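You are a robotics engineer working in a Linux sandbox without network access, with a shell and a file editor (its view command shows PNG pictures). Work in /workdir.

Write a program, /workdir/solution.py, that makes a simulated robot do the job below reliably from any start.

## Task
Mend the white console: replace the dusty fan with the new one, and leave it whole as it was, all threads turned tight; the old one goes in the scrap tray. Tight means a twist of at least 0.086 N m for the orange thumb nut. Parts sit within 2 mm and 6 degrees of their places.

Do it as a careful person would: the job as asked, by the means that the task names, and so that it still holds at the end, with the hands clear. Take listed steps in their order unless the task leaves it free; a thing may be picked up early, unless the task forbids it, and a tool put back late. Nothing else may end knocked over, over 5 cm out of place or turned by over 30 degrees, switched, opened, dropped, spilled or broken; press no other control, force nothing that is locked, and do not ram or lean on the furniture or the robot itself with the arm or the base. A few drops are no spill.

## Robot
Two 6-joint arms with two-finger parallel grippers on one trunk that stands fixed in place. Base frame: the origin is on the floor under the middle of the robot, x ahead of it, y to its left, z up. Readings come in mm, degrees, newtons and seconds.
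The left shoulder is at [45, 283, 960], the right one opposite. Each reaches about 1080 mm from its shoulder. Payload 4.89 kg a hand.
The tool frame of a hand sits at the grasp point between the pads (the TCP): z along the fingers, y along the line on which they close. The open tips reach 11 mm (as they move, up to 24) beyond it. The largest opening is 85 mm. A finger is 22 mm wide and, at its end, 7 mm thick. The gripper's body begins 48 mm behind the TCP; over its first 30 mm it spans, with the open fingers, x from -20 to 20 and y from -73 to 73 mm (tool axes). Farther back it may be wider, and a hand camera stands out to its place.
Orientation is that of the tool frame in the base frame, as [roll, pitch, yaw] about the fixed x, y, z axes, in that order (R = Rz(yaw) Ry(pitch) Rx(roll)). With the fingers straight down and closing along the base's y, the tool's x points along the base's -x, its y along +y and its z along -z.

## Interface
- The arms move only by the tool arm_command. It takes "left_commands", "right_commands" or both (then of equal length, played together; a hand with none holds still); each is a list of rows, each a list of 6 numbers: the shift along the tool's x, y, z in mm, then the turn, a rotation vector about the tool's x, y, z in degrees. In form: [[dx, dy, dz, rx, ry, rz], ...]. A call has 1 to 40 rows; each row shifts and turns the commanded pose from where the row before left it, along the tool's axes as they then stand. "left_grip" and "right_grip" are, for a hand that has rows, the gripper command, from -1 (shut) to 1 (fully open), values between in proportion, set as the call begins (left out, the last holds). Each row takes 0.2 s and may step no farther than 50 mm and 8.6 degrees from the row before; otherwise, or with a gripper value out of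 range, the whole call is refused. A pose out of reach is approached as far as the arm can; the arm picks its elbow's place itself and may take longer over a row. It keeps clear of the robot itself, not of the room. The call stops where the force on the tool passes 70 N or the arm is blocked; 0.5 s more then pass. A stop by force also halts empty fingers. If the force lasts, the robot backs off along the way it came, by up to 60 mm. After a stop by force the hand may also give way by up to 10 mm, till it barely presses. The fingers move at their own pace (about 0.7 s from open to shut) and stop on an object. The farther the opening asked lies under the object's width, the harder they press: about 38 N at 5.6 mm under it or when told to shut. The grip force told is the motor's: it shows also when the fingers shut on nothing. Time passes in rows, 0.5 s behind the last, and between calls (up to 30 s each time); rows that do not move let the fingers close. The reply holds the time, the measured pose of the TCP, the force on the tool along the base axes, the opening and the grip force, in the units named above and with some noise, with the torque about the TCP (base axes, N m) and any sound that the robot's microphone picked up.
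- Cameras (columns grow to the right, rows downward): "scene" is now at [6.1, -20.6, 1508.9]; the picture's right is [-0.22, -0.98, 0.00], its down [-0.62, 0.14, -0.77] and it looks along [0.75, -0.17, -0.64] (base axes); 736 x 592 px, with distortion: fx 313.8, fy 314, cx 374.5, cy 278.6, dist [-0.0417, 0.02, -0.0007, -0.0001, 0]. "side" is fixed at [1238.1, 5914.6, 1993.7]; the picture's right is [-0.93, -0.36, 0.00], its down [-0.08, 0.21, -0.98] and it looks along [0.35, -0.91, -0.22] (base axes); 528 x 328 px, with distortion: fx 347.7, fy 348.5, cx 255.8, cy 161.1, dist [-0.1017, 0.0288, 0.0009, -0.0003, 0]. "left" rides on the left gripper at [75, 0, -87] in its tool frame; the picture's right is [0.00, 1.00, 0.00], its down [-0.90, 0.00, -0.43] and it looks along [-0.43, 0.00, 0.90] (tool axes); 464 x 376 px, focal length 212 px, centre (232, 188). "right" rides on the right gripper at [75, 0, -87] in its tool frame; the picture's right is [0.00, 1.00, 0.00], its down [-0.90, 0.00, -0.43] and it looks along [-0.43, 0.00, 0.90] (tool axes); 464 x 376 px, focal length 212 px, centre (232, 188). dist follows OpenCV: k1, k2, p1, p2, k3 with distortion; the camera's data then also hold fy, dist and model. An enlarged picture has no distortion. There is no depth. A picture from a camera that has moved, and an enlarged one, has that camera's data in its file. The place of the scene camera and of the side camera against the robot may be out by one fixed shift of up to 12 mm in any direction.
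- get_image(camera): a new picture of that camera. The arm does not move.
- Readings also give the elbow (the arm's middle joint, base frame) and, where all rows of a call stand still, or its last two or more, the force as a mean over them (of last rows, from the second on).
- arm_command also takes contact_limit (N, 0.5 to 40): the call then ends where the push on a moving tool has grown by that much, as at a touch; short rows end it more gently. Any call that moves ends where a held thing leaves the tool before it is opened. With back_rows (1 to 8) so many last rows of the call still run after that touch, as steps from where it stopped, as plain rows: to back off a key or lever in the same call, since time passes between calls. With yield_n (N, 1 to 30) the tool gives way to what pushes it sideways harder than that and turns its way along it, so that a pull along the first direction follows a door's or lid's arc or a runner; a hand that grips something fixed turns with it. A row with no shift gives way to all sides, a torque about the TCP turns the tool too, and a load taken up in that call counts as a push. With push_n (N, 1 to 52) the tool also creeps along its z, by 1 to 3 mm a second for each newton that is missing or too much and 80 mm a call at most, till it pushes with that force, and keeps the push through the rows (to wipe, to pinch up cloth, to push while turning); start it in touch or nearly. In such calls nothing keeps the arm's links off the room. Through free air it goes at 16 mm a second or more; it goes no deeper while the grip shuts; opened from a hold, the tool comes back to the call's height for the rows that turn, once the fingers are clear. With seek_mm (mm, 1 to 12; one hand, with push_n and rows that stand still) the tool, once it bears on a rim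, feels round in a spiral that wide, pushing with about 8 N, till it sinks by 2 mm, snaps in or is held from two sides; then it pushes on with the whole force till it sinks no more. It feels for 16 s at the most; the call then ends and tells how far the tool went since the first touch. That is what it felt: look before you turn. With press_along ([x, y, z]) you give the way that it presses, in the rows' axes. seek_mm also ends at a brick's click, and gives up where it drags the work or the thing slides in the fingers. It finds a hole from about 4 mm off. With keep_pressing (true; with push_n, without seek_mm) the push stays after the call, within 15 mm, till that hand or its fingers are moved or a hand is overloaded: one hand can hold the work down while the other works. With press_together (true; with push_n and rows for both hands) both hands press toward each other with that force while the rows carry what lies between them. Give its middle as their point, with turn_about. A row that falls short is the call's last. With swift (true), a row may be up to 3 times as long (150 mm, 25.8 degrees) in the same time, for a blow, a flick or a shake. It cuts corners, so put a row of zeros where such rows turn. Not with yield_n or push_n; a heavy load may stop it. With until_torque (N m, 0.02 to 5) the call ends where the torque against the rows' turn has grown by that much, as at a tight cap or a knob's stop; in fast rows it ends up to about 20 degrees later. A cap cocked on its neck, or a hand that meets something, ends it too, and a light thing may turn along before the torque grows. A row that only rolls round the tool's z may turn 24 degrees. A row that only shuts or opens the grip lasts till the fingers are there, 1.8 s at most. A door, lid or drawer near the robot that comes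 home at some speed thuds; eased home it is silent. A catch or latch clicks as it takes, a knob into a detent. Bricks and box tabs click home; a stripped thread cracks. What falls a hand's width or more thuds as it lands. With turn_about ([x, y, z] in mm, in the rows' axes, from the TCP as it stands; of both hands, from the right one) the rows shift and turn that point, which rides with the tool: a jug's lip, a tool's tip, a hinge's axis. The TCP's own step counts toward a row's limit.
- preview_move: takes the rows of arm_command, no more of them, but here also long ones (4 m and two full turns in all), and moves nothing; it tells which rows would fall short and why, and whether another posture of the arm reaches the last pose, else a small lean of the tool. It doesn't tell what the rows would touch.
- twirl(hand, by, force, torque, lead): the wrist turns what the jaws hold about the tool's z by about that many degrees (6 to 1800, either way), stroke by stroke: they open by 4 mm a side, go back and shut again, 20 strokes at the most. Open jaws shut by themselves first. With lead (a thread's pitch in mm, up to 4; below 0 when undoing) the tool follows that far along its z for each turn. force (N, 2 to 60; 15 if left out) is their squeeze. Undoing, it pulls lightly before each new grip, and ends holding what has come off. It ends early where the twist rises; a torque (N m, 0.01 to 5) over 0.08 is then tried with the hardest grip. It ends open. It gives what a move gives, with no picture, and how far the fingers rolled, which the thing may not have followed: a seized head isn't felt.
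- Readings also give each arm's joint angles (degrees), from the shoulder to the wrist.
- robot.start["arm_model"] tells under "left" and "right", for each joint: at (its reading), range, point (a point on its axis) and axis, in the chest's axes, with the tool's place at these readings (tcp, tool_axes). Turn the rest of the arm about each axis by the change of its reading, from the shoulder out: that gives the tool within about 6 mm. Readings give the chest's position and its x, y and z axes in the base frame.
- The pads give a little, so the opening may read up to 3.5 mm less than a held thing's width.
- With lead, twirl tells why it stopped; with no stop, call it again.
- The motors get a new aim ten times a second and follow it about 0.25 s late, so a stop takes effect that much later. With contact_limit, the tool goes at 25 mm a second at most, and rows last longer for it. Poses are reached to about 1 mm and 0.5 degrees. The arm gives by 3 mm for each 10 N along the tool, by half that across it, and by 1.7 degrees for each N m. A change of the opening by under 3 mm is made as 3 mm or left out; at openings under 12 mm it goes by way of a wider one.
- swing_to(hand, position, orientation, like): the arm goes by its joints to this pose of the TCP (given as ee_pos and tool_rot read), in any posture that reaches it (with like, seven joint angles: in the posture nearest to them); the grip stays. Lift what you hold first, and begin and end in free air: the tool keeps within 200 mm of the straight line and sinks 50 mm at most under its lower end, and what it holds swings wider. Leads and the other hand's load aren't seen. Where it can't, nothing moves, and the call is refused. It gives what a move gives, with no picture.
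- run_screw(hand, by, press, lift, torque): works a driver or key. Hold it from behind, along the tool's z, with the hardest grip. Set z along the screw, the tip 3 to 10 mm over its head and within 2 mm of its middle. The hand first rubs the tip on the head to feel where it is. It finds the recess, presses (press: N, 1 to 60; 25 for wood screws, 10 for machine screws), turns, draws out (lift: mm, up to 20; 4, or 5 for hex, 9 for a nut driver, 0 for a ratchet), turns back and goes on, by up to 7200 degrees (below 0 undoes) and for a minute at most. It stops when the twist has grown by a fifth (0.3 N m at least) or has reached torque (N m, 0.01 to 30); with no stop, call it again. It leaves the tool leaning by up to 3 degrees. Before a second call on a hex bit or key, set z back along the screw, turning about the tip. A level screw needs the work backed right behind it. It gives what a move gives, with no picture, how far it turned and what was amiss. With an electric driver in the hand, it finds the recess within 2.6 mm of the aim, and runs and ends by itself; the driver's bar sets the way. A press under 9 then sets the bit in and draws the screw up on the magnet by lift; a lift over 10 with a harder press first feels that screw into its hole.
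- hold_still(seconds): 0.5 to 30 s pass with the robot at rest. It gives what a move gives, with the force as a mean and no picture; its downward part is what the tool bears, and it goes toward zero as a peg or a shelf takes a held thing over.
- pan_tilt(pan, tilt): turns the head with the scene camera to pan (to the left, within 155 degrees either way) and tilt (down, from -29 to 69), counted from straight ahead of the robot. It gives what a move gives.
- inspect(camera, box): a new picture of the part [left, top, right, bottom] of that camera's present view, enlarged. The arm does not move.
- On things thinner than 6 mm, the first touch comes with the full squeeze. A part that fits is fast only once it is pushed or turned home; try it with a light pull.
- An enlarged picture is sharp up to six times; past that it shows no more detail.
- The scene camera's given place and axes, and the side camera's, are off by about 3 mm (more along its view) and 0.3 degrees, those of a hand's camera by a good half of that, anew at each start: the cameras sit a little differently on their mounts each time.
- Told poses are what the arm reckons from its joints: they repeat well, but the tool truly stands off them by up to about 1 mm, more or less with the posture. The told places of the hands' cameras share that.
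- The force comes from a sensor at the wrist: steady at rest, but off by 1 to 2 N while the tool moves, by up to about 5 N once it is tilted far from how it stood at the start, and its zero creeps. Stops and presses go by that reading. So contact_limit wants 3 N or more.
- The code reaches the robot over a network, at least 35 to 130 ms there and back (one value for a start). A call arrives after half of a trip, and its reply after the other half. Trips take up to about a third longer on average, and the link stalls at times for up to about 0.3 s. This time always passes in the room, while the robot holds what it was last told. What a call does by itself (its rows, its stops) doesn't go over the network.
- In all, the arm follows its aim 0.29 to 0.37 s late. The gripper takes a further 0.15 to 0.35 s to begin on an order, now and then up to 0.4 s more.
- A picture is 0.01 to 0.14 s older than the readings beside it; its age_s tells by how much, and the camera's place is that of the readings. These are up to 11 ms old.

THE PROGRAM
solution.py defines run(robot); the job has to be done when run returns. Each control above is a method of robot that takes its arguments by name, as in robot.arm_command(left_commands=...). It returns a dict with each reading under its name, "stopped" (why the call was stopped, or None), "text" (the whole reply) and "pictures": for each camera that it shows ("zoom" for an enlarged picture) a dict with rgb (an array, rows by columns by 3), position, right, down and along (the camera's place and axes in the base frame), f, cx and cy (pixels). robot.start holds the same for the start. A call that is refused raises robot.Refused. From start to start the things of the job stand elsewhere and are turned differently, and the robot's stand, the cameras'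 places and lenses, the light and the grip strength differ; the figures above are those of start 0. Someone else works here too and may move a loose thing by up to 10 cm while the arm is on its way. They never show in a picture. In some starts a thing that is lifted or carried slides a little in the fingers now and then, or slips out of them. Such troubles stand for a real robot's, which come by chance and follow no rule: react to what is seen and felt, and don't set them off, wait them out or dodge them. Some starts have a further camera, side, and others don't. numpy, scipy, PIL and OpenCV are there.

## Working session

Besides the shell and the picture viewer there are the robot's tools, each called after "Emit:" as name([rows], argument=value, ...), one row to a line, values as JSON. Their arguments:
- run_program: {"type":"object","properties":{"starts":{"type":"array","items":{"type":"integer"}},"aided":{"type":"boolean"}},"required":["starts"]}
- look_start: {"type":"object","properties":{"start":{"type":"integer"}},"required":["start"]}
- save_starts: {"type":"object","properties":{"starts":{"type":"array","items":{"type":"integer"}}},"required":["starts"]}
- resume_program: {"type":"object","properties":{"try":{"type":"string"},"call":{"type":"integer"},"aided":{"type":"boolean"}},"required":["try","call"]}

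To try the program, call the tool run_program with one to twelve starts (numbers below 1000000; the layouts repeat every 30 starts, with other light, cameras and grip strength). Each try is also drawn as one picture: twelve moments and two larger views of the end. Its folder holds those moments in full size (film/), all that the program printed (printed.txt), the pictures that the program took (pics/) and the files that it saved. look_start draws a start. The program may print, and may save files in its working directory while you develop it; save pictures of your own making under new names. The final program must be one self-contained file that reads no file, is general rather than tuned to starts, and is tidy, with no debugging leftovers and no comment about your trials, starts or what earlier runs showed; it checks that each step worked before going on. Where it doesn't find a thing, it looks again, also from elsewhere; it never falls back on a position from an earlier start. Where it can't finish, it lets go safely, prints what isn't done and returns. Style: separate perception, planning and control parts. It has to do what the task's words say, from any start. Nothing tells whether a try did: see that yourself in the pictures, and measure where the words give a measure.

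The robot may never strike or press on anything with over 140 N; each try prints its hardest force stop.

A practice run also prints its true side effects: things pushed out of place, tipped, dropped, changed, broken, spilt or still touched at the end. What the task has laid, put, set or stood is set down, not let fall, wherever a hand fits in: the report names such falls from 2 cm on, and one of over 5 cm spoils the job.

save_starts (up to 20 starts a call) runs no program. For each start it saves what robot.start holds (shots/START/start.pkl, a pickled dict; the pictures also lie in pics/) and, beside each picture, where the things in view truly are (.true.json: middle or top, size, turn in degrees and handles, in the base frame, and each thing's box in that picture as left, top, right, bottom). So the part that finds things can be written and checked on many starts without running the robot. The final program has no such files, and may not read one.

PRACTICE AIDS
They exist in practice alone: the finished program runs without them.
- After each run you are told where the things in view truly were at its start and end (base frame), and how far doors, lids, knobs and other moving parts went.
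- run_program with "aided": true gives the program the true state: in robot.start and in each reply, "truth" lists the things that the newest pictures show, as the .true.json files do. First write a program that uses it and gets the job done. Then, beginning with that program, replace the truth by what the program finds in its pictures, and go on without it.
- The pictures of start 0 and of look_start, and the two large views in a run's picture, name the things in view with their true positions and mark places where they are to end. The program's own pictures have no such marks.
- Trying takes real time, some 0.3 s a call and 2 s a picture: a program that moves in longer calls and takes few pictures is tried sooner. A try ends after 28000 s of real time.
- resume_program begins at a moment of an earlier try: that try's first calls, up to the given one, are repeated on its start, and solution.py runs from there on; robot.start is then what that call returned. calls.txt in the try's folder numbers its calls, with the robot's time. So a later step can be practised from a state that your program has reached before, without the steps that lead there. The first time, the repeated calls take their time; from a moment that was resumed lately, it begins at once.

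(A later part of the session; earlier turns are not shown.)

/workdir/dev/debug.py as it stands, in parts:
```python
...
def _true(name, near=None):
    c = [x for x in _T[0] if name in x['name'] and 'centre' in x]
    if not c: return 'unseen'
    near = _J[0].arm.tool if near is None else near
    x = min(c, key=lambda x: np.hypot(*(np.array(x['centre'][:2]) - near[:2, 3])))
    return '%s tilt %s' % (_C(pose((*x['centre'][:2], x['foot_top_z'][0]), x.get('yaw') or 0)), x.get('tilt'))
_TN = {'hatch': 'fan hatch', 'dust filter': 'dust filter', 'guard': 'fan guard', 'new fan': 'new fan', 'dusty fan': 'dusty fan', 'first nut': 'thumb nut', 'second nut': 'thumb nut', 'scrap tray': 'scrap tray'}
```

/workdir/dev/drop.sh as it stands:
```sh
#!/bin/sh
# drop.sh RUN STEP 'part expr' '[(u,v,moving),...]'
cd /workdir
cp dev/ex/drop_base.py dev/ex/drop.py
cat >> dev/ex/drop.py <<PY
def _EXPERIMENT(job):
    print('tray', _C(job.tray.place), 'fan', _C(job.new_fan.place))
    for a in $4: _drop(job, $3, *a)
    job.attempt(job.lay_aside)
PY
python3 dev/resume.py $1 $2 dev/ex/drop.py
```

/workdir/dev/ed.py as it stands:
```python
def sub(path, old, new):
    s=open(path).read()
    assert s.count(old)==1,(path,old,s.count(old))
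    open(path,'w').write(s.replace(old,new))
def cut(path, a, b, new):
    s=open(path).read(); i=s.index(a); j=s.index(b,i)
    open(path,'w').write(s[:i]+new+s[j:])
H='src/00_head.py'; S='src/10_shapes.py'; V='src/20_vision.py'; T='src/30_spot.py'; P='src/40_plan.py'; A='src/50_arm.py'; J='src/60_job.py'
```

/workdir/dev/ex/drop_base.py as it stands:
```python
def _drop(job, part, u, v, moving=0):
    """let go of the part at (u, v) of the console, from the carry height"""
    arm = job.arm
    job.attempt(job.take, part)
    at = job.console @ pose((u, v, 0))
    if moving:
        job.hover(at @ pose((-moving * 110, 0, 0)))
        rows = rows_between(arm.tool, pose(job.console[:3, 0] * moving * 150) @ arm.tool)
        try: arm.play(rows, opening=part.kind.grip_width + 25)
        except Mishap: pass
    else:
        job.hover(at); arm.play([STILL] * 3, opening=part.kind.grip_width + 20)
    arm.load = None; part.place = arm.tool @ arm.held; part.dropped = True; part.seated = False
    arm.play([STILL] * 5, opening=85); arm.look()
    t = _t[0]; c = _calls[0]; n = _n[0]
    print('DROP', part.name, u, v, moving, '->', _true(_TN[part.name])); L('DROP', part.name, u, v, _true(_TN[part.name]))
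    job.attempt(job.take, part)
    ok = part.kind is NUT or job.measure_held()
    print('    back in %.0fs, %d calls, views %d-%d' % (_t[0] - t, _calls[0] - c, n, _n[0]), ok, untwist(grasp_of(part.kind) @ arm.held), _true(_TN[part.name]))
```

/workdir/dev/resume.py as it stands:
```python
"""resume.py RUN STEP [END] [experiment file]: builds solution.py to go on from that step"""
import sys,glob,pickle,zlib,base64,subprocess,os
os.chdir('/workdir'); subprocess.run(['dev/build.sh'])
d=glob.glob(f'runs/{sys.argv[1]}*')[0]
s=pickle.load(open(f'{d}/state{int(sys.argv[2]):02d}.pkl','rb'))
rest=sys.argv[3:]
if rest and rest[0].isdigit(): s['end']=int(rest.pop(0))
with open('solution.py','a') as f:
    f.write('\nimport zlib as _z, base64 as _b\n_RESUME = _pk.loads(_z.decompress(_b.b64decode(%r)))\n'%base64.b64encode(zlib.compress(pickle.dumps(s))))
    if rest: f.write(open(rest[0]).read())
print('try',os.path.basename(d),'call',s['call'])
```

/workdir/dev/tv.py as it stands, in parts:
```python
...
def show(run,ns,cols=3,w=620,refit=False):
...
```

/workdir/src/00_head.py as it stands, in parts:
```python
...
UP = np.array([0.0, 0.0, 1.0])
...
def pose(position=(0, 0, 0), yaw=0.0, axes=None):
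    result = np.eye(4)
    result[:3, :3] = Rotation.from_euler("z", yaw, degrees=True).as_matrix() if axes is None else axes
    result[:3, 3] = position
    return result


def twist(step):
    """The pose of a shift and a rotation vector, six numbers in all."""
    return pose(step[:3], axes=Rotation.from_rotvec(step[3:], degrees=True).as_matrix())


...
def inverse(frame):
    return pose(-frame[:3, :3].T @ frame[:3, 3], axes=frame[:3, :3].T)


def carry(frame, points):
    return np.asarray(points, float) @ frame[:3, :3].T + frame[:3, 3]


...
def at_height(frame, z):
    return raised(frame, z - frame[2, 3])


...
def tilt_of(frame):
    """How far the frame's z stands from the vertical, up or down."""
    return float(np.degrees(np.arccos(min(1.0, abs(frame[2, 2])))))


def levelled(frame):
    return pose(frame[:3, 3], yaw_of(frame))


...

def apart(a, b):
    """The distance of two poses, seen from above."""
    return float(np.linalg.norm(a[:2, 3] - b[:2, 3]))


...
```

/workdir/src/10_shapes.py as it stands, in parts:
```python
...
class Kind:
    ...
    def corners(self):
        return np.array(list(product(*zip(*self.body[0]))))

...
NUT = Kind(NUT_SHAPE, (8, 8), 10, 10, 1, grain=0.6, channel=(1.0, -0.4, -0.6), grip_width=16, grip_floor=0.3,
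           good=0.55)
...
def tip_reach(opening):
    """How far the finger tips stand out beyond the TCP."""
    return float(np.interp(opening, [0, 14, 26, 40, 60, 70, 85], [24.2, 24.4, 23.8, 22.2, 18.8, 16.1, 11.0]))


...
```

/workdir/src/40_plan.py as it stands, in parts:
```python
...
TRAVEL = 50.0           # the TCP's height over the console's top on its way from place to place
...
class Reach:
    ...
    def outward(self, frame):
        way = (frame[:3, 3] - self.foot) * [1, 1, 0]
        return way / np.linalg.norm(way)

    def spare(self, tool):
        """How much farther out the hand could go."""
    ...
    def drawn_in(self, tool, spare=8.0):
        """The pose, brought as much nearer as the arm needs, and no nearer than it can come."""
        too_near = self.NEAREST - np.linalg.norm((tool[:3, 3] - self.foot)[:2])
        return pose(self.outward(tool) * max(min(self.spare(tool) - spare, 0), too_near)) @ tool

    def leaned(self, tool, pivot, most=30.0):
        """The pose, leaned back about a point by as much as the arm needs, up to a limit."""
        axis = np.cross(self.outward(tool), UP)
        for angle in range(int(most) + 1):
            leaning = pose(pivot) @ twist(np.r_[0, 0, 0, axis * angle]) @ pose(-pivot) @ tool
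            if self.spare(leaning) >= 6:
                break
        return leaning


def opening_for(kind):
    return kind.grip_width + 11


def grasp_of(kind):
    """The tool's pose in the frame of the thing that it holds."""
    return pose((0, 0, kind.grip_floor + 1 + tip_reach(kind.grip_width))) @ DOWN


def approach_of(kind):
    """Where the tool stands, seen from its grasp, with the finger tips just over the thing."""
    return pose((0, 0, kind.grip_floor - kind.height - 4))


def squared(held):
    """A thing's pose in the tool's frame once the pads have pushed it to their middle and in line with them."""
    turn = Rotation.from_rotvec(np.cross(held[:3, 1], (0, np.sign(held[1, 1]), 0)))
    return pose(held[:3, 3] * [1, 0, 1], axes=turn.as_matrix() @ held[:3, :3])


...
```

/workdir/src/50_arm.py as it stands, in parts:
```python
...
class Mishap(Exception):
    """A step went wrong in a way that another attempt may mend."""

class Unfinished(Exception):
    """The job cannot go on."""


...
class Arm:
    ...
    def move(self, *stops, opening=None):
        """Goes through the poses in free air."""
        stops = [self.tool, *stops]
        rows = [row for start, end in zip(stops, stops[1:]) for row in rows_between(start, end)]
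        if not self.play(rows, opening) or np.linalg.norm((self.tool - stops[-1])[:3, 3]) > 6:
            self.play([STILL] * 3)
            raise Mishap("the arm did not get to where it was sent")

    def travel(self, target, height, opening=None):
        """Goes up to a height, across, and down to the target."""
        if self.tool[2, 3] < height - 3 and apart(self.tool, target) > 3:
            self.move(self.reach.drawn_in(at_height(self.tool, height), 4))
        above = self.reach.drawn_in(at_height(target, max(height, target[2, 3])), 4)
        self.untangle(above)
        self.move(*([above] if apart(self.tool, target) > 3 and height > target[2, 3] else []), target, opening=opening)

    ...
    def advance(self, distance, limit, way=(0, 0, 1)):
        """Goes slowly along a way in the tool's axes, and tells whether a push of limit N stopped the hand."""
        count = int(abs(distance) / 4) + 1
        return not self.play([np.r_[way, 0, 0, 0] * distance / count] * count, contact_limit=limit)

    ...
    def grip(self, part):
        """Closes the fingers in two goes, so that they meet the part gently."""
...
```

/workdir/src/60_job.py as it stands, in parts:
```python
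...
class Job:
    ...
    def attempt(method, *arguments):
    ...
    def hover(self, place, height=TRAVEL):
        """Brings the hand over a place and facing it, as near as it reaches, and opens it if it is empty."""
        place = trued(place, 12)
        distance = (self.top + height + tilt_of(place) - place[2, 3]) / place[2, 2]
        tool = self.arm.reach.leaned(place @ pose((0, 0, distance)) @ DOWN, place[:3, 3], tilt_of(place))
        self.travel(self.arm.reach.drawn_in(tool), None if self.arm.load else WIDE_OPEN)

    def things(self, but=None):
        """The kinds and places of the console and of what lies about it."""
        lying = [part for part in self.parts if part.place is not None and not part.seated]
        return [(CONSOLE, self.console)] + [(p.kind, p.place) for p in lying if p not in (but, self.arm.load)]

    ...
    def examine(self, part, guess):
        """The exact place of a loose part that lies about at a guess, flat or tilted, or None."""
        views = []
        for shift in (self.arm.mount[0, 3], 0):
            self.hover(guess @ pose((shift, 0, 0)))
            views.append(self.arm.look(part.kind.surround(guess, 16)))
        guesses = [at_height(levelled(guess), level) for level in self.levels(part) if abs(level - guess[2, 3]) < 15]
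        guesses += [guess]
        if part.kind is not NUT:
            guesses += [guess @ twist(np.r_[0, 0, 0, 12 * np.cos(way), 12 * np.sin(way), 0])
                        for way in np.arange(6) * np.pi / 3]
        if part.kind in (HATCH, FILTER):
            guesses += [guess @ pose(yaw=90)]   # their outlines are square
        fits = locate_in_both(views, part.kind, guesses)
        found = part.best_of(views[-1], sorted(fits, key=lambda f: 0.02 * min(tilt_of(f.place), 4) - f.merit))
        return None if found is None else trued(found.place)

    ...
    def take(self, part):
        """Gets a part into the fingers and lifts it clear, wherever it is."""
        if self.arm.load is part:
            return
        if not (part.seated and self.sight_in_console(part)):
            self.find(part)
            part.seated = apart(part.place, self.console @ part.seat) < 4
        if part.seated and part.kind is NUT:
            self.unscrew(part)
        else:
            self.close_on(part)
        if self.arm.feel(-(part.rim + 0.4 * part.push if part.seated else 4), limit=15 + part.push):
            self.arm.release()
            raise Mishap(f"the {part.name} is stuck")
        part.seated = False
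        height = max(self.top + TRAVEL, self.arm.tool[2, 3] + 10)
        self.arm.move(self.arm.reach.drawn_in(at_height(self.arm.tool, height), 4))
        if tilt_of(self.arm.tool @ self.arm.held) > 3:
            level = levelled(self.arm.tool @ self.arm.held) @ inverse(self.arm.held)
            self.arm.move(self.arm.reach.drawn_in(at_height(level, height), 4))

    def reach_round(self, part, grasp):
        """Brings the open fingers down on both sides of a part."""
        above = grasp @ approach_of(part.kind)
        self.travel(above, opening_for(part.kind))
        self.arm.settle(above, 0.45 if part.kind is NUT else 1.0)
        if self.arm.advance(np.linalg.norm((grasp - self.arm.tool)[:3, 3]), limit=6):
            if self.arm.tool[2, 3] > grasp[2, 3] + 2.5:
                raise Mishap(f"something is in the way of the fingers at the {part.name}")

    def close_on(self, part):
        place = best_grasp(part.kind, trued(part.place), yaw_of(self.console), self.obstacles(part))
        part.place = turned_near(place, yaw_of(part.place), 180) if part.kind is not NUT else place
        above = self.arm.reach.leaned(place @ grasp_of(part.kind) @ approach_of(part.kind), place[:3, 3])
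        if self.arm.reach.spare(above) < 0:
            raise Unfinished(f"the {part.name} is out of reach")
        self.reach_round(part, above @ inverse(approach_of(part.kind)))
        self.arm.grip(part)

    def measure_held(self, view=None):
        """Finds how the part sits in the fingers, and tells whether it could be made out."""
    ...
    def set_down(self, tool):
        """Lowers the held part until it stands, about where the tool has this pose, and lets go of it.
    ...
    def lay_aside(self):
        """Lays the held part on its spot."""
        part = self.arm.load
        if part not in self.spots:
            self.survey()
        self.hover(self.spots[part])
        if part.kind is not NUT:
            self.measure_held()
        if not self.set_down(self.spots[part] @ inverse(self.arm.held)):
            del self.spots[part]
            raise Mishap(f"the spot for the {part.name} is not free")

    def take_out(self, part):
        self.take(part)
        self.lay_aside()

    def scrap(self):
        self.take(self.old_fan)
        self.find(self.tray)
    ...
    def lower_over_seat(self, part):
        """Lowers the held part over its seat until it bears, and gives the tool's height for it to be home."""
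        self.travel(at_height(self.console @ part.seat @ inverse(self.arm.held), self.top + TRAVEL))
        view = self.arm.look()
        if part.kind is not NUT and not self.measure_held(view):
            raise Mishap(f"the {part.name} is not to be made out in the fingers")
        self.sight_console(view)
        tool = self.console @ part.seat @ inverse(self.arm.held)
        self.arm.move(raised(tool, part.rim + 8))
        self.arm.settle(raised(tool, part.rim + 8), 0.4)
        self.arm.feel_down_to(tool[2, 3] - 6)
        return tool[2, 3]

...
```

Emit:
resume_program(try="020_start13", call=21, aided=true)

```text
start 13: the program ran to its end; ended at 174 s after 101 calls; force stops 0; side effects: none; picture: runs/027_start13/film.png
truly, at the start (base frame, mm): new fan middle [520.0, 134.0, 757.0], turned 48.0 degrees; fan hatch middle [746.0, -4.0, 821.0], turned -45.0 degrees; scrap top [661.0, 216.0, 754.0], turned -45.0 degrees; white console middle [746.0, -4.0, 784.0], turned -45.0 degrees; scrap tray middle [661.0, 216.0, 762.0], turned -45.0 degrees; yellow small plug middle [569.0, 358.0, 749.0], turned 135.0 degrees; blue flat plug middle [548.0, 391.0, 749.0], turned 135.0 degrees; console work board middle [767.0, 18.0, 749.0], turned -45.0 degrees; purple small plug middle [513.0, 410.0, 749.0], turned 135.0 degrees; red flat plug middle [493.0, 443.0, 749.0], turned 135.0 degrees; yellow lead middle [669.0, 458.0, 747.0]; green small plug middle [459.0, 463.0, 749.0], turned 135.0 degrees; blue lead middle [649.0, 492.0, 747.0]
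truly, at the end (base frame, mm): new fan middle [520.0, 135.0, 757.0], turned 48.0 degrees; dust filter middle [746.0, -3.0, 807.0], turned -45.0 degrees; fan hatch middle [865.0, -93.0, 806.0], turned 135.0 degrees; scrap top [661.0, 216.0, 754.0], turned -45.0 degrees; white console middle [746.0, -3.0, 784.0], turned -45.0 degrees; console work board middle [767.0, 18.0, 749.0], turned -45.0 degrees; console leaflet middle [1046.0, 167.0, 873.0], turned -38.0 degrees; green lead middle [559.0, 563.0, 747.0]; green small plug middle [459.0, 463.0, 749.0], turned 135.0 degrees
tray [-215.82   94.48  -67.12] y-0.08 t0.96 fan [-258.73  -62.08  -68.56] y2.89 t3.89
DROP hatch 160 -30 0 -> [166.1  -25.66 -67.98] y0.05 t0.09 tilt 38
    back in 18s, 14 calls, views 2-6 True [ 0.52 -0.43 -1.24 -2.68  1.59 -0.18] [159.81 -23.66  14.03] y4.05 t0.09 tilt 3
DROP hatch -135 0 0 -> [-159.87   -9.68  -55.67] y-16.95 t0.09 tilt 29
    back in 22s, 15 calls, views 7-11 True [ -0.34   0.24  -0.22  -0.12  -0.09 179.85] [-155.57   -9.78   19.33] y-16.95 t0.09 tilt 0
DROP hatch 135 30 0 -> [146.97  24.53 -67.89] y-179.95 t0.09 tilt 50
Setback: something is in the way of the fingers at the hatch.
Setback: something is in the way of the fingers at the hatch.
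Setback: something is in the way of the fingers at the hatch.
Setback: something is in the way of the fingers at the hatch.
Setback: something is in the way of the fingers at the hatch.
Setback: something is in the way of the fingers at the hatch.
Setback: something is in the way of the fingers at the hatch.
Stopped: something is in the way of the fingers at the hatch. Not done: experiment.
time 173.5 calls 122 views 27
```

```bash
cd /workdir && dev/full 027_start13 'DROP hatch 135' 'zzz' 230 | grep -v "TRUE \(new\|dus\)" | head -26; python3 -c "
exec(open('dev/tv.py').read()); show('027_start13',[12,13,14,15],2,600)"
```

```text
DROP hatch 135 30 [146.97  24.53 -67.89] y-179.95 t0.09 tilt 50
take hatch t107 #71
find hatch t107 #71
  #72 t108  n3 {'t_grip': 1.0} [136.07  28.51 159.92] y0.15 t0.19 j59 F [-0.4, 1.0, -0.8] Tz -0.01 w 85.1 0.0 
    fit v13 HATCH [56.5  -5.76 -7.12] y90.15 t8.24 vs guess [-43.25 -33.13  70.94   7.56   5.03  90.1 ] q [0.5, 0.49, 0.49, 0.47] seen 0.91 2.5s
examine hatch t108 #73
  #74 t114  n5 {'t_grip': 1.0} [327.9  -76.24 140.11] y19.29 t38.63 j18 F [-0.5, 1.2, -1.0] Tz -0.04 w 85.1 0.1 
  #76 t115  n2 {'t_grip': 1.0} [249.5  -33.71 120.74] y19.60 t41.77 j23 F [-0.8, 0.5, -1.2] Tz -0.12 w 85.1 0.1 
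    fit v14 HATCH [138.75  24.99 -18.16] y-0.06 t50.39 vs guess [ -1.54   0.94 -12.07  -0.19  50.34   0.16] q [0.95, 0.9, 0.58, 0.53] seen 0.91 0.5s
    fit v15 HATCH [139.06  24.45 -18.83] y-0.08 t50.39 vs guess [ -1.23   0.4  -12.74  -0.18  50.34   0.14] q [0.96, 0.89, 0.58, 0.52] seen 0.91 0.5s
close_on hatch t115 #77
  #78 t118  n4 {'t_grip': -0.41} [170.67  13.68  14.17] y16.52 t45.07 j30 F [-1.4, 1.0, -1.4] Tz -0.1 w 25.3 0.1 
  #79 t119  n4 {'_limit': 6} [166.85  14.53  12.38] y16.52 t45.03 j30 F [-0.7, 0.3, -0.4] Tz -0.12 w 25.3 0.8 stopped in row 4 touch
!! close_on Mishap something is in the way of the fingers at the hatch
!! take Mishap something is in the way of the fingers at the hatch
take hatch t119 #79
find hatch t119 #79
examine hatch t119 #79
  #80 t120  n1 {} [167.16  14.06  49.18] y16.42 t44.86 j30 F [-1.4, 0.4, -2.0] Tz -0.11 w 25.3 0.1 
  #81 t122  n5 {'t_grip': 1.0} [327.55 -76.45 139.01] y19.59 t38.60 j18 F [-0.5, 0.8, -0.3] Tz -0.04 w 85.1 0.1 
  #83 t123  n2 {'t_grip': 1.0} [248.72 -32.51 120.84] y19.20 t41.65 j23 F [-1.0, 0.7, -1.4] Tz -0.1 w 85.1 0.0 
    fit v16 HATCH [139.84  24.13 -18.21] y-0.11 t50.37 vs guess [  0.78  -0.32 -12.12  -0.11  50.32   0.03] q [0.95, 0.89, 0.76, 0.57] seen 0.91 0.6s
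    fit v17 HATCH [139.02  24.69 -18.18] y-0.01 t50.40 vs guess [ -0.04   0.24 -12.1   -0.13  50.35   0.11] q [0.95, 0.89, 0.59, 0.57] seen 0.91 0.5s
close_on hatch t123 #84
  #85 t127  n4 {'t_grip': -0.41} [170.6   14.03  15.57] y17.12 t45.12 j29 F [-1.8, 0.7, -1.8] Tz -0.15 w 25.3 0.0 
  #86 t128  n5 {'_limit': 6} [166.99  15.38  11.98] y17.12 t45.16 j30 F [-1.2, 0.8, 0.3] Tz -0.13 w 25.3 0.2 stopped in row 4 touch
```

View /workdir/dev/t.png

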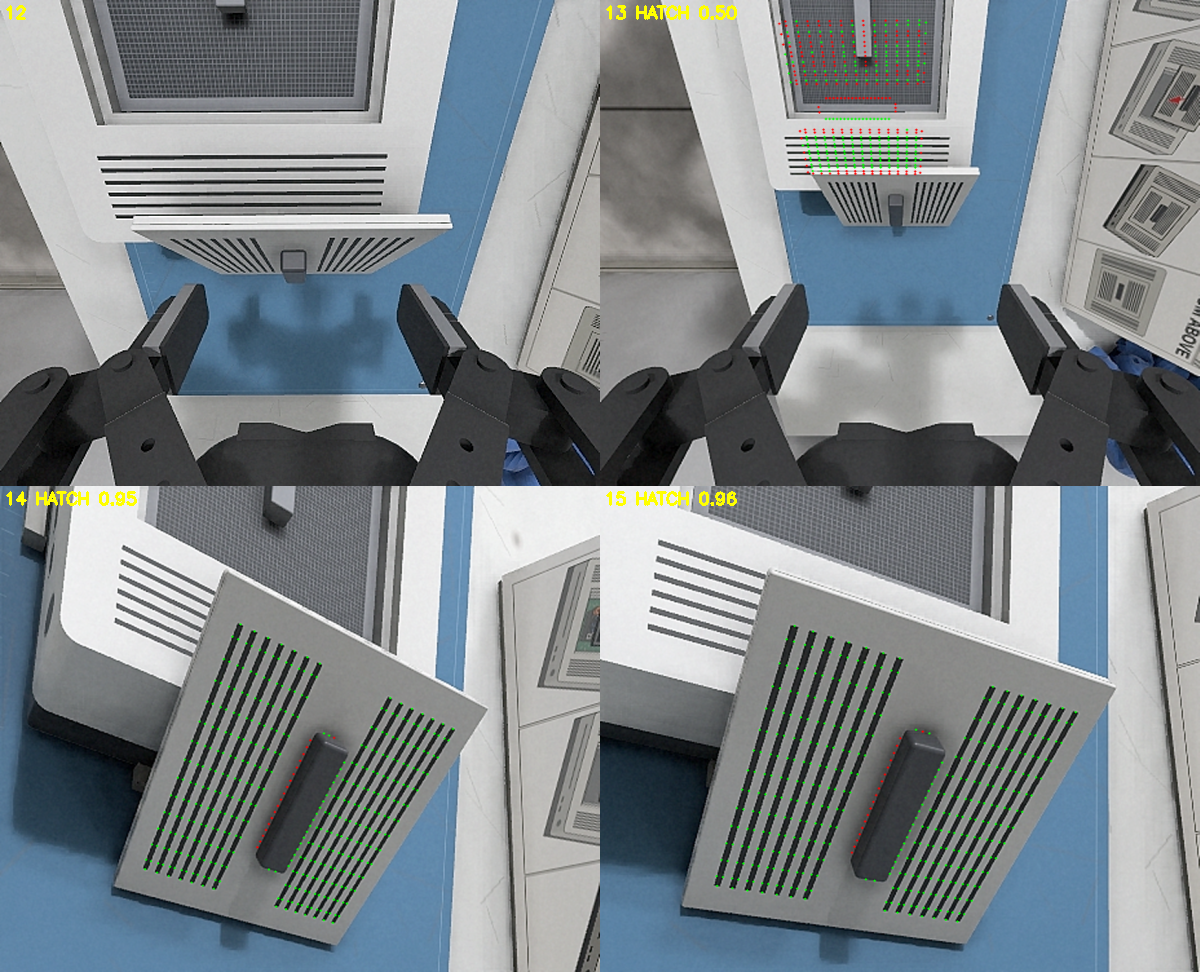

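```bash
cd /workdir && python3 - <<'EOF'
exec(open('dev/ed.py').read())
cut(P,'    def leaned(self','def opening_for','''    def leaned(self, tool, pivot, most=36.0, sideways=1.0):
        """The pose, leaned back about a point by as much as the arm needs, up to a limit.

        With sideways under 1, it leans less about its x, so that both fingers stay about equally far ahead.
        """
        axis = tool[:3, :3] @ (tool[:3, :3].T @ np.cross(self.outward(tool), UP) * [sideways, 1, 0])
        for angle in range(int(most) + 1):
            turn = twist(np.r_[0, 0, 0, axis / np.linalg.norm(axis) * angle])
            leaning = pose(pivot) @ turn @ pose(-pivot) @ tool
            if self.spare(leaning) >= 6:
                break
        return leaning


''')
sub(P,'''def squared(held):''','''def grasp_in_reach(kind, place, reach):
    """The tool's pose to take a thing, leaned where the arm needs it, and then less deep for the tips' corners."""
    grasp, approach = place @ grasp_of(kind), approach_of(kind)
    tips = carry(grasp, (0, 0, tip_reach(kind.grip_width)))
    grasp = reach.leaned(grasp @ approach, tips, sideways=0.2) @ inverse(approach)
    dip = np.abs(place[:3, 2] @ grasp[:3, :2]) @ (11, opening_for(kind) / 2 + 7)
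    return grasp @ pose((0, 0, -dip))


def squared(held):''')
cut(J,'        above = self.arm.reach.leaned(place @','        self.arm.grip(part)','''        grasp = grasp_in_reach(part.kind, place, self.arm.reach)
        if self.arm.reach.spare(grasp) < 0:
            raise Unfinished(f"the {part.name} is out of reach")
        self.reach_round(part, grasp)
''')
sub(J,'''        if self.arm.advance(np.linalg.norm((grasp - self.arm.tool)[:3, 3]), limit=6):
            if self.arm.tool[2, 3] > grasp[2, 3] + 2.5:
                raise Mishap(f"something is in the way of the fingers at the {part.name}")
''','''        self.arm.advance((inverse(self.arm.tool) @ grasp)[2, 3], limit=6)
        if (inverse(self.arm.tool) @ grasp)[2, 3] > 2.5:
            raise Mishap(f"something is in the way of the fingers at the {part.name}")
''')
sub(J,'''        if tilt_of(self.arm.tool @ self.arm.held) > 3:
            level = levelled(self.arm.tool @ self.arm.held) @ inverse(self.arm.held)
            self.arm.move(self.arm.reach.drawn_in(at_height(level, height), 4))
''','''        if tilt_of(self.arm.tool @ self.arm.held) > 3:
            self.carry_over(levelled(self.arm.tool @ self.arm.held))
''')
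sub(J,'''    def things(self, but=None):''','''    def carry_over(self, place):
        """Brings the held part over a place, turned as it is to lie there."""
        self.travel(self.arm.reach.drawn_in(at_height(place @ inverse(self.arm.held), self.top + TRAVEL), 4))

    def things(self, but=None):''')
sub(J,'''        self.hover(self.spots[part])
        if part.kind is not NUT:
            self.measure_held()
        if not self.set_down(self.spots[part] @ inverse(self.arm.held)):
''','''        spot = max((self.spots[part] @ pose(yaw=turn) for turn in (0, 180)),
                   key=lambda place: min(self.arm.reach.spare(place @ inverse(self.arm.held)), 15))
        self.carry_over(spot)
        if part.kind is not NUT:
            self.measure_held()
        if not self.set_down(spot @ inverse(self.arm.held)):
''')
sub(J,'''        self.travel(at_height(self.console @ part.seat @ inverse(self.arm.held), self.top + TRAVEL))
''','''        self.carry_over(self.console @ part.seat)
''')
sub(J,'''        self.take(part)
        home = self.lower_over_seat(part)
''','''        self.take(part)
        if tilt_of(self.arm.held) > 8:
            raise Mishap(f"the {part.name} is held askew")
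        home = self.lower_over_seat(part)
''')
sub('dev/ex/drop_base.py','''    job.attempt(job.take, part)
    at =''','''    if arm.load and tilt_of(arm.held) > 8: job.attempt(job.lay_aside); print('    laid', _true(_TN[part.name]))
    job.attempt(job.take, part)
    at =''')
sub('dev/ex/drop_base.py','''job.hover(at); arm.play''','''job.carry_over(at); arm.play''')
EOF
dev/drop.sh 020_start13 2 job.hatch '[(135,30,0),(145,0,0),(160,-30,0),(-150,-80,0),(0,-100,0),(-270,0,0),(-250,-60,0),(130,-20,0)]'
```

```text
1605 solution.py
try 020_start13 call 21
```

Emit:
resume_program(try="020_start13", call=21, aided=true)

```text
start 13: the program ran to its end; ended at 307 s after 196 calls; force stops 0; side effects: none; picture: runs/028_start13/film.png
truly, at the start (base frame, mm): new fan middle [520.0, 134.0, 757.0], turned 48.0 degrees; fan hatch middle [746.0, -4.0, 821.0], turned -45.0 degrees; scrap top [661.0, 216.0, 754.0], turned -45.0 degrees; white console middle [746.0, -4.0, 784.0], turned -45.0 degrees; scrap tray middle [661.0, 216.0, 762.0], turned -45.0 degrees; yellow small plug middle [569.0, 358.0, 749.0], turned 135.0 degrees; blue flat plug middle [548.0, 391.0, 749.0], turned 135.0 degrees; console work board middle [767.0, 18.0, 749.0], turned -45.0 degrees; purple small plug middle [513.0, 410.0, 749.0], turned 135.0 degrees; red flat plug middle [493.0, 443.0, 749.0], turned 135.0 degrees; yellow lead middle [669.0, 458.0, 747.0]; green small plug middle [459.0, 463.0, 749.0], turned 135.0 degrees; blue lead middle [649.0, 492.0, 747.0]
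truly, at the end (base frame, mm): new fan middle [520.0, 134.0, 757.0], turned 48.0 degrees; fan hatch middle [896.0, -210.0, 759.0], turned -45.0 degrees; scrap top [661.0, 216.0, 754.0], turned -45.0 degrees; white console middle [746.0, -4.0, 784.0], turned -45.0 degrees; console work board middle [767.0, 18.0, 749.0], turned -45.0 degrees; green lead middle [559.0, 563.0, 747.0]; console leaflet middle [1046.0, 167.0, 873.0], turned -38.0 degrees; green small plug middle [459.0, 463.0, 749.0], turned 135.0 degrees
tray [-215.82   94.48  -67.12] y-0.08 t0.96 fan [-258.73  -62.08  -68.56] y2.89 t3.89
DROP hatch 135 30 0 -> [146.2   30.65 -68.03] y2.05 t0.13 tilt 49
    back in 22s, 16 calls, views 2-6 False [-2.19  0.   -5.71 -0.01 23.86 -0.  ] [139.28  30.54  10.99] y3.05 t0.13 tilt 4
    laid [253.04 -40.66 -68.33] y0.05 t0.13 tilt 0
DROP hatch 145 0 0 -> [149.06  -0.46 -68.07] y0.05 t0.13 tilt 48
    back in 18s, 14 calls, views 10-14 False [-2.15  0.   -4.53 -0.   14.61 -0.  ] [143.56  -0.57  12.94] y0.05 t0.13 tilt 3
    laid [253.04 -40.66 -68.33] y0.05 t0.13 tilt 0
DROP hatch 160 -30 0 -> [161.11 -39.34 -68.15] y-2.95 t0.13 tilt 39
    back in 20s, 14 calls, views 18-22 True [ 0.24  0.23 -0.07 -0.19 -0.16  0.02] [156.33 -38.75  18.86] y-2.95 t0.13 tilt 0
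DROP hatch -150 -80 0 -> [-152.81  -77.82  -67.59] y4.05 t0.13 tilt 43
    back in 22s, 15 calls, views 23-27 True [ -0.05   0.26   0.64   0.1   -0.05 179.94] [-145.56  -77.93   19.4 ] y4.05 t0.13 tilt 0
DROP hatch 0 -100 0 -> [  -1.46 -128.57  -77.95] y0.05 t0.13 tilt 45
    back in 22s, 15 calls, views 28-32 True [ 0.83  0.36  0.1   0.38 -0.02 -0.12] [  -0.57 -122.33   18.06] y0.05 t0.13 tilt 0
DROP hatch -270 0 0 -> [-270.23    2.66  -53.25] y-0.95 t0.13 tilt 5
    back in 17s, 14 calls, views 33-37 True [ 0.31  0.27 -0.7   0.03  0.09 -0.1 ] [-269.39    3.28   17.75] y-0.95 t0.13 tilt 0
DROP hatch -250 -60 0 -> [-250.38  -59.54  -55.37] y0.05 t0.13 tilt 0
    back in 17s, 13 calls, views 38-42 True [ 0.51  0.21  0.02 -0.3   0.22 -0.22] [-249.53  -58.93   19.63] y0.05 t0.13 tilt 0
DROP hatch 130 -20 0 -> [144.83 -20.26 -68.09] y0.05 t0.13 tilt 53
    back in 20s, 14 calls, views 43-47 True [-1.36 -0.71 -3.82 -2.26 13.5  -0.23] [137.92 -20.37  12.92] y0.05 t0.13 tilt 3
time 306.9 calls 217 views 48
```

```bash
cd /workdir && dev/drop.sh 020_start13 3 job.filter '[(-30,0,0),(-70,10,0),(135,30,0),(150,0,0),(165,-30,0),(-135,-30,0),(-150,-80,0),(-165,20,0),(-230,0,0),(128,-20,0),(15,25,0),(4,3,0)]'
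```

```text
1605 solution.py
try 020_start13 call 35
```

Emit:
resume_program(try="020_start13", call=35, aided=true)

```text
start 13: the program ran to its end; ended at 518 s after 310 calls; force stops 0; side effects: none; picture: runs/029_start13/film.png
truly, at the start (base frame, mm): new fan middle [520.0, 134.0, 757.0], turned 48.0 degrees; fan hatch middle [746.0, -4.0, 821.0], turned -45.0 degrees; scrap top [661.0, 216.0, 754.0], turned -45.0 degrees; white console middle [746.0, -4.0, 784.0], turned -45.0 degrees; scrap tray middle [661.0, 216.0, 762.0], turned -45.0 degrees; yellow small plug middle [569.0, 358.0, 749.0], turned 135.0 degrees; blue flat plug middle [548.0, 391.0, 749.0], turned 135.0 degrees; console work board middle [767.0, 18.0, 749.0], turned -45.0 degrees; purple small plug middle [513.0, 410.0, 749.0], turned 135.0 degrees; red flat plug middle [493.0, 443.0, 749.0], turned 135.0 degrees; yellow lead middle [669.0, 458.0, 747.0]; green small plug middle [459.0, 463.0, 749.0], turned 135.0 degrees; blue lead middle [649.0, 492.0, 747.0]
truly, at the end (base frame, mm): new fan middle [520.0, 134.0, 757.0], turned 48.0 degrees; fan guard middle [746.0, -4.0, 796.0], turned -45.0 degrees; dust filter middle [396.0, 246.0, 747.0], turned -45.0 degrees; orange thumb nut middle [711.0, -4.0, 798.0], turned -45.0 degrees; fan hatch middle [896.0, -211.0, 759.0], turned -45.0 degrees; dusty fan middle [746.0, -4.0, 783.0], turned -45.0 degrees; scrap top [661.0, 216.0, 754.0], turned -45.0 degrees; purple small plug middle [513.0, 410.0, 749.0], turned 135.0 degrees; yellow small plug middle [569.0, 358.0, 749.0], turned 135.0 degrees; blue flat plug middle [548.0, 391.0, 749.0], turned 135.0 degrees; red flat plug middle [493.0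, 443.0, 749.0], turned 135.0 degrees; green small plug middle [459.0, 463.0, 749.0], turned 135.0 degrees; scrap tray middle [661.0, 216.0, 762.0], turned -45.0 degrees; purple lead middle [613.0, 510.0, 747.0]; green lead middle [559.0, 563.0, 747.0]; yellow lead middle [669.0, 458.0, 747.0]
1   8.79   0.38] y0.05 t0.09 tilt 0
    back in 17s, 13 calls, views 7-11 True [ 1.    0.29  0.41 -0.04 -0.01 -0.05] [-69.31   8.76  18.38] y0.05 t0.09 tilt 0
DROP dust filter 135 30 0 -> [144.94  29.61 -67.55] y0.05 t0.09 tilt 54
    back in 22s, 15 calls, views 12-16 False [-2.74  0.   -5.75 -0.02 24.97  0.  ] [140.68  30.9    8.46] y1.05 t0.09 tilt 7
    laid [-422.77  -72.03  -77.82] y0.05 t0.09 tilt 0
DROP dust filter 150 0 0 -> [171.83   4.17 -61.58] y0.05 t0.09 tilt 34
    back in 22s, 15 calls, views 20-24 False [-1.25  0.   -1.83 -0.    8.37 -0.  ] [168.28   1.93  13.42] y0.05 t0.09 tilt 3
    laid [-425.6   -72.03  -77.82] y0.05 t0.09 tilt 0
DROP dust filter 165 -30 0 -> [178.22 -29.08 -49.63] y-0.95 t0.09 tilt 26
    back in 19s, 14 calls, views 28-32 True [ 0.25  0.28 -0.25  0.01 -0.33 -0.08] [175.38 -27.77  18.37] y-0.95 t0.09 tilt 1
DROP dust filter -135 -30 0 -> [-142.8   -32.18  -67.7 ] y0.05 t0.09 tilt 56
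Setback: the arm did not get to where it was sent.
Setback: the arm did not get to where it was sent.
Setback: the arm did not get to where it was sent.
    back in 69s, 34 calls, views 33-40 True [  0.6    0.19   0.74   0.05   0.08 179.86] [-138.57  -32.32   19.3 ] y0.05 t0.09 tilt 0
DROP dust filter -150 -80 0 -> [-156.19  -78.16  -67.78] y8.05 t0.09 tilt 42
    back in 26s, 16 calls, views 41-45 True [ -0.19   0.17  -0.64   0.83   0.2  179.85] [-152.67  -77.58   17.23] y8.05 t0.09 tilt 0
DROP dust filter -165 20 0 -> [-172.55   20.08  -45.62] y-4.95 t0.09 tilt 24
    back in 23s, 16 calls, views 46-50 True [ -0.06   0.6   -0.39  -0.71   0.29 179.99] [-169.73   21.4    18.38] y-4.95 t0.09 tilt 0
DROP dust filter -230 0 0 -> [-230.51    0.24  -52.67] y0.05 t0.09 tilt 5
    back in 21s, 15 calls, views 51-55 True [-0.68  0.25  0.29  0.06  0.33 -0.08] [-229.82   -0.58   18.33] y0.05 t0.09 tilt 0
DROP dust filter 128 -20 0 -> [146.4  -17.06 -67.62] y0.05 t0.09 tilt 53
    back in 24s, 16 calls, views 56-60 True [-1.38  0.4  -9.33 -0.28 16.86  1.09] [142.84 -16.48  11.38] y0.05 t0.09 tilt 4
    laid [-425.6   -72.03  -77.82] y-0.95 t0.09 tilt 0
DROP dust filter 15 25 0 -> [16.23 25.14  0.42] y0.05 t0.09 tilt 0
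    back in 16s, 13 calls, views 64-68 True [-0.2   0.22  0.73 -0.09 -0.09 -0.07] [16.23 25.11 18.42] y0.05 t0.09 tilt 0
DROP dust filter 4 3 0 -> [ 4.24  3.22 -5.62] y0.05 t0.09 tilt 0
    back in 17s, 13 calls, views 69-73 True [ 0.69  0.31 -0.18 -0.03 -0.06 -0.04] [ 4.23  3.18 18.38] y0.05 t0.09 tilt 0
time 518.3 calls 345 views 74
```

```bash
cd /workdir && dev/full 029_start13 'DROP dust filter -135' 'DROP dust filter -150' 330 | grep -v "TRUE \(new\|dus\)" | head -50 | sed 's/right hand out of reach, approached as far as the arm can//'; dev/full 029_start13 'DROP dust filter 150' 'DROP dust filter 165' 200 | grep -A8 "close_on" | head -24;  dev/full 029_start13 'DROP dust filter 150' 'DROP dust filter 165' 200 | grep -A3 "measure_held" | head -10
```

```text
DROP dust filter -135 -30 [-142.8   -32.18  -67.7 ] y0.05 t0.09 tilt 56
take dust filter t250 #174
find dust filter t250 #174
  #175 t251  n3 {'t_grip': 1.0} [-135.77  -31.54  159.8 ] y0.15 t0.31 j76 F [-0.1, 0.7, -0.6] Tz -0.02 w 85.1 0.2 
    fit v34 FILTER [ -3.78  -1.16 -17.26] y90.39 t0.57 vs guess [168.54  31.38  60.74   0.56   0.23  90.39] q [0.72, 0.68, 0.65, 0.62] seen 0.77 2.8s
examine dust filter t251 #176
  #177 t258  n8 {} [-136.13  -31.76  159.8 ] y-179.85 t0.71 j-104 F [0.1, 0.5, -0.7] Tz -0.01 w 85.1 0.0 
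  #178 t261  n7 {'t_grip': 1.0} [-446.6   -32.47  108.14] y-179.77 t54.21 j-55 F [1.5, 0.8, 1.2] Tz -0.22 w 85.1 0.0  : row 7 (row 7: the arm would meet the other arm; short by 9.0 mm and 1.0 degrees)
  #179 t263  n3 {} [-447.52  -32.11  108.54] y-179.87 t54.21 j-55 F [0.8, 0.2, 1.3] Tz -0.11 w 85.1 0.0 
!! examine Mishap the arm did not get to where it was sent
!! find Mishap the arm did not get to where it was sent
!! take Mishap the arm did not get to where it was sent
take dust filter t263 #179
find dust filter t263 #179
  #180 t265  n8 {} [-447.52  -31.97  108.14] y-0.77 t54.61 j126 F [1.0, 0.4, 1.2] Tz -0.15 w 85.1 0.0 
  #181 t267  n7 {'t_grip': 1.0} [-135.77  -31.26  159.7 ] y0.35 t0.11 j75 F [-0.1, 0.6, -0.7] Tz -0.01 w 85.1 0.1 
    fit v35 FILTER [-41.22  -6.56  -2.1 ] y-89.88 t1.27 vs guess [130.45  26.02  75.91  -1.1    0.9  -89.88] q [0.65, 0.63, 0.62, 0.62] seen 0.77 2.8s
examine dust filter t267 #182
  #183 t274  n8 {} [-135.84  -30.77  159.2 ] y179.95 t0.22 j-104 F [-0.7, -0.3, -0.9] Tz -0.02 w 85.1 0.1 
  #184 t276  n7 {'t_grip': 1.0} [-443.85  -33.52  106.94] y-179.67 t54.61 j-55 F [1.1, 0.3, 0.4] Tz -0.17 w 85.1 0.0  : row 7 (row 7: the arm would meet the other arm; short by 10.0 mm and 2.0 degrees)
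  #185 t278  n3 {} [-444.98  -33.24  107.24] y-179.67 t54.51 j-55 F [1.4, -0.1, 0.4] Tz -0.16 w 85.1 0.0 
!! examine Mishap the arm did not get to where it was sent
!! find Mishap the arm did not get to where it was sent
!! take Mishap the arm did not get to where it was sent
take dust filter t278 #185
find dust filter t278 #185
  #186 t281  n8 {} [-444.98  -33.1   107.14] y-1.07 t54.51 j126 F [0.3, 0.5, 0.0] Tz -0.13 w 85.1 0.0 
  #187 t283  n7 {'t_grip': 1.0} [-134.78  -30.69  159.7 ] y0.15 t0.02 j75 F [-0.4, 0.9, -0.2] Tz -0.01 w 85.1 0.1 
    fit v36 FILTER [-41.75  -6.31  -2.33] y90.38 t1.03 vs guess [129.33  25.45  75.69   1.04   0.38  90.38] q [0.7, 0.69, 0.66, 0.59] seen 0.77 2.8s
examine dust filter t283 #188
  #189 t289  n8 {} [-134.92  -30.7   159.7 ] y-179.85 t0.22 j-105 F [0.9, 0.3, -0.2] Tz -0.02 w 85.1 0.1 
  #190 t292  n7 {'t_grip': 1.0} [-447.03  -31.76  107.64] y179.73 t54.31 j-54 F [1.9, 0.7, 1.3] Tz -0.25 w 85.1 0.1  : row 7 (row 7: the arm would meet the other arm; short by 12.0 mm and 2.0 degrees)
  #191 t293  n3 {} [-446.75  -31.9   107.34] y179.73 t54.51 j-54 F [1.3, 0.6, 0.8] Tz -0.19 w 85.1 0.0 
!! examine Mishap the arm did not get to where it was sent
!! find Mishap the arm did not get to where it was sent
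!! take Mishap the arm did not get to where it was sent
take dust filter t293 #191
find dust filter t293 #191
  #192 t295  n8 {} [-445.83  -31.97  106.74] y-0.27 t54.51 j126 F [0.7, 0.0, 1.2] Tz -0.07 w 85.1 0.0 
  #193 t297  n7 {'t_grip': 1.0} [-135.91  -30.56  161.1 ] y0.35 t0.14 j75 F [0.7, 0.1, -0.6] Tz -0.02 w 85.1 0.2 
    fit v37 FILTER [ -1.75  -1.3  -17.77] y90.28 t0.40 vs guess [169.67  30.38  60.23   0.37   0.19  90.28] q [0.72, 0.64, 0.63, 0.62] seen 0.77 2.9s
examine dust filter t297 #194
  #195 t304  n8 {} [-136.06  -30.98  160.1 ] y-179.65 t0.21 j-105 F [0.2, -0.4, -0.4] Tz -0.02 w 85.1 0.1 
  #196 t306  n7 {'t_grip': 1.0} [-457.78  -28.52  107.74] y179.52 t56.01 j-52 F [1.1, 0.1, 0.0] Tz -0.17 w 85.1 0.0 
  #198 t307  n3 {'t_grip': 1.0} [-321.66  -32.56  105.86] y-179.98 t56.51 j-64 F [0.9, 1.0, 0.5] Tz -0.2 w 85.1 0.0 
    fit v38 FILTER [-138.45  -33.57  -18.28] y-179.89 t56.24 vs guess [ 2.68  0.48 -0.2   0.52 56.22 -0.23] q [0.97, 0.97, 0.96, 0.96] seen 0.77 0.6s
    fit v39 FILTER [-136.77  -32.72  -17.48] y-179.98 t55.85 vs guess [ 1.   -0.37  0.6   0.19 55.84 -0.11] q [0.86, 0.86, 0.86, 0.86] seen 0.77 0.6s
close_on dust filter t307 #199
  #200 t310  n5 {'t_grip': -0.46} [-172.3   -32.12    7.99] y179.82 t56.11 j-83 F [1.4, 0.5, 0.5] Tz -0.18 w 23.2 0.1 
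  #201 t312  n3 {} [-173.5   -32.05    6.49] y-179.78 t56.01 j-83 F [0.5, 0.0, 0.7] Tz -0.09 w 23.2 0.1 
close_on dust filter t178 #125
  #126 t182  n3 {'t_grip': -0.46} [188.5    2.37  13.12] y-0.10 t25.83 j47 F [-1.1, 0.5, -0.9] Tz -0.03 w 22.8 0.0 
  #127 t184  n3 {} [188.01   2.16  14.72] y-0.50 t25.83 j48 F [-1.7, 0.3, -1.1] Tz -0.09 w 22.8 0.0 
  #128 t185  n4 {'_limit': 6} [182.43   1.96   2.62] y-0.60 t25.92 j48 F [-0.8, 0.1, -1.3] Tz -0.05 w 22.8 0.0 
  #129 t186  n1 {'t_grip': -0.68} [182.14   3.37   2.52] y-0.10 t25.92 j48 F [-1.4, 0.5, -1.0] Tz -0.06 w 13.7 0.1 
  #130 t188  n1 {'t_grip': -1.0} [182.28   3.37   2.62] y-0.10 t25.93 j48 F [-1.0, 0.3, -1.4] Tz -0.05 w 12.0 34.7 
    held [-1.25  0.   -1.83 -0.    8.37 -0.  ]
  #131 t189  n2 {'_limit': 25.0} [182.57   3.37   6.22] y-0.10 t25.92 j48 F [-1.0, 0.2, -1.7] Tz -0.03 w 12.0 34.6 
      TRUE dust filter [171.83   4.16 -57.58] y0.05 t0.09 tilt 34 {}
--
close_on dust filter t207 #145
  #146 t210  n2 {'t_grip': -0.46} [-426.95  -71.75  -33.42] y-0.55 t0.35 j99 F [-0.5, 0.1, -0.9] Tz -0.02 w 23.2 0.1 
  #147 t212  n3 {} [-426.88  -72.67  -33.52] y-0.55 t0.35 j99 F [-0.5, 0.2, -1.0] Tz -0.02 w 23.2 0.0 
  #148 t213  n4 {'_limit': 6} [-426.67  -72.58  -45.72] y-0.55 t0.35 j99 F [-0.4, 0.4, -0.6] Tz -0.03 w 23.2 0.1 
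  #149 t214  n1 {'t_grip': -0.68} [-426.67  -72.58  -45.72] y-0.55 t0.35 j99 F [-0.3, 0.1, -0.3] Tz -0.03 w 13.1 0.1 
  #150 t216  n1 {'t_grip': -1.0} [-426.74  -72.51  -45.62] y-0.55 t0.35 j99 F [-0.3, 0.2, -0.4] Tz -0.04 w 12.0 34.5 
    held [ 0.49  0.   -0.01 -0.   -0.2   0.  ]
  #151 t217  n2 {'_limit': 25.0} [-426.53  -72.59  -41.42] y-0.55 t0.35 j99 F [-0.4, 0.6, -1.3] Tz -0.04 w 12.0 35.5 
      TRUE dust filter [-425.6   -72.04  -73.82] y0.05 t0.09 tilt 0 {}
measure_held  t191 #133
    fit v24 FILTER [168.13   1.13  16.64] y0.58 t0.33 vs guess [ 1.5  -1.35 -0.64 -0.24 -0.21  0.28] q [0.59, 0.58, 0.54, 0.51] seen 0.49 0.5s
    held [-1.25  0.   -1.83 -0.    8.37 -0.  ]
lay_aside  t191 #134
--
measure_held  t196 #135
    fit v25 FILTER [-421.95  -70.85   12.44] y0.19 t0.78 vs guess [ 2.24  0.48 -4.23 -0.42  1.04  0.39] q [0.66, 0.66, 0.65, 0.64] seen 0.50 0.5s
    held [ 0.36  0.48 -6.34 -0.39  9.41  0.42]
set_down  t196 #136
```

```bash
cd /workdir && python3 - <<'EOF'
exec(open('dev/ed.py').read())
sub(A,'''class Unfinished(Exception):''','''class Blocked(Mishap):
    """The arm could not go where it was sent."""


class Unfinished(Exception):''')
sub(A,'raise Mishap("the arm did not get','raise Blocked("the arm did not get')
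sub(J,'''        for shift in (self.arm.mount[0, 3], 0):
            self.hover(guess @ pose((shift, 0, 0)))
''','''        for shift in (self.arm.mount[0, 3], 0):
            try:
                self.hover(eased(guess, 30) @ pose((shift, 0, 0)))
            except Blocked:
                return None
''')
sub(H,'''def apart(a, b):''','''def eased(frame, limit):
    """The pose, tilted back toward the level as far as it is tilted beyond a limit."""
    excess = max(tilt_of(frame) - limit, 0)
    axis = np.cross(frame[:3, 2], UP) / np.sin(np.radians(limit + excess))
    return pose(frame[:3, 3], axes=Rotation.from_rotvec(excess * axis, degrees=True).as_matrix() @ frame[:3, :3])


def apart(a, b):''')
EOF
grep -n "STEP" runs/020_start13/log.txt; dev/drop.sh 020_start13 6 job.guard '[(-20,0,0),(-45,10,0),(-62,-10,0),(-95,0,0),(-118,-30,0),(-135,-30,0),(-150,-30,0),(-180,-40,0),(-190,35,0),(-240,-50,0),(140,0,0),(10,5,0),(-128,0,0)]'
```

```text
1:STEP 0 call 0
25:STEP 1 call 14
37:STEP 2 call 21
69:STEP 3 call 35
103:STEP 4 call 49
170:STEP 5 call 82
230:STEP 6 call 116
264:STEP 7 call 132
309:STEP 8 call 153
352:STEP 9 call 172
392:STEP 10 call 191
605:STEP 11 call 289
711:STEP 12 call 343
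749:STEP 13 call 359
784:STEP 14 call 373
1619 solution.py
try 020_start13 call 116
```

Emit:
resume_program(try="020_start13", call=116, aided=true)

```text
start 13: the program ran to its end; ended at 531 s after 211 calls; force stops 0; side effects: none; picture: runs/030_start13/film.png
truly, at the start (base frame, mm): new fan middle [520.0, 134.0, 757.0], turned 48.0 degrees; fan hatch middle [746.0, -4.0, 821.0], turned -45.0 degrees; scrap top [661.0, 216.0, 754.0], turned -45.0 degrees; white console middle [746.0, -4.0, 784.0], turned -45.0 degrees; scrap tray middle [661.0, 216.0, 762.0], turned -45.0 degrees; yellow small plug middle [569.0, 358.0, 749.0], turned 135.0 degrees; blue flat plug middle [548.0, 391.0, 749.0], turned 135.0 degrees; console work board middle [767.0, 18.0, 749.0], turned -45.0 degrees; purple small plug middle [513.0, 410.0, 749.0], turned 135.0 degrees; red flat plug middle [493.0, 443.0, 749.0], turned 135.0 degrees; yellow lead middle [669.0, 458.0, 747.0]; green small plug middle [459.0, 463.0, 749.0], turned 135.0 degrees; blue lead middle [649.0, 492.0, 747.0]
truly, at the end (base frame, mm): new fan middle [521.0, 134.0, 757.0], turned 48.0 degrees; dust filter middle [395.0, 246.0, 747.0], turned -46.0 degrees; fan hatch middle [896.0, -211.0, 759.0], turned -45.0 degrees; scrap top [661.0, 216.0, 754.0], turned -45.0 degrees; scrap tray middle [661.0, 216.0, 762.0], turned -45.0 degrees; yellow small plug middle [569.0, 358.0, 749.0], turned 135.0 degrees; blue flat plug middle [548.0, 391.0, 749.0], turned 135.0 degrees; purple small plug middle [513.0, 410.0, 749.0], turned 135.0 degrees; red flat plug middle [493.0, 443.0, 749.0], turned 135.0 degrees; green small plug middle [459.0, 463.0, 749.0], turned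 135.0 degrees; white console middle [747.0, -3.0, 784.0], turned -45.0 degrees; yellow lead middle [669.0, 458.0, 747.0]; green lead middle [559.0, 563.0, 747.0]; purple lead middle [613.0, 510.0, 747.0]; console work board middle [767.0, 18.0, 749.0], turned -45.0 degrees; blue lead middle [649.0, 492.0, 747.0]
tray [-216.41   94.26  -66.96] y-0.09 t0.97 fan [-259.34  -62.3   -68.4 ] y2.88 t3.95
DROP guard -20 0 0 -> [-21.4    2.55 -27.56] y1.08 t0.12 tilt 11
Setback: the arm did not get to where it was sent.
Setback: the arm did not get to where it was sent.
Setback: the arm did not get to where it was sent.
Setback: the arm did not get to where it was sent.
Setback: the arm did not get to where it was sent.
Setback: the fingers did not get hold of the guard.
Setback: the arm did not get to where it was sent.
Stopped: the arm did not get to where it was sent. Not done: experiment.
time 530.9 calls 327 views 76
```

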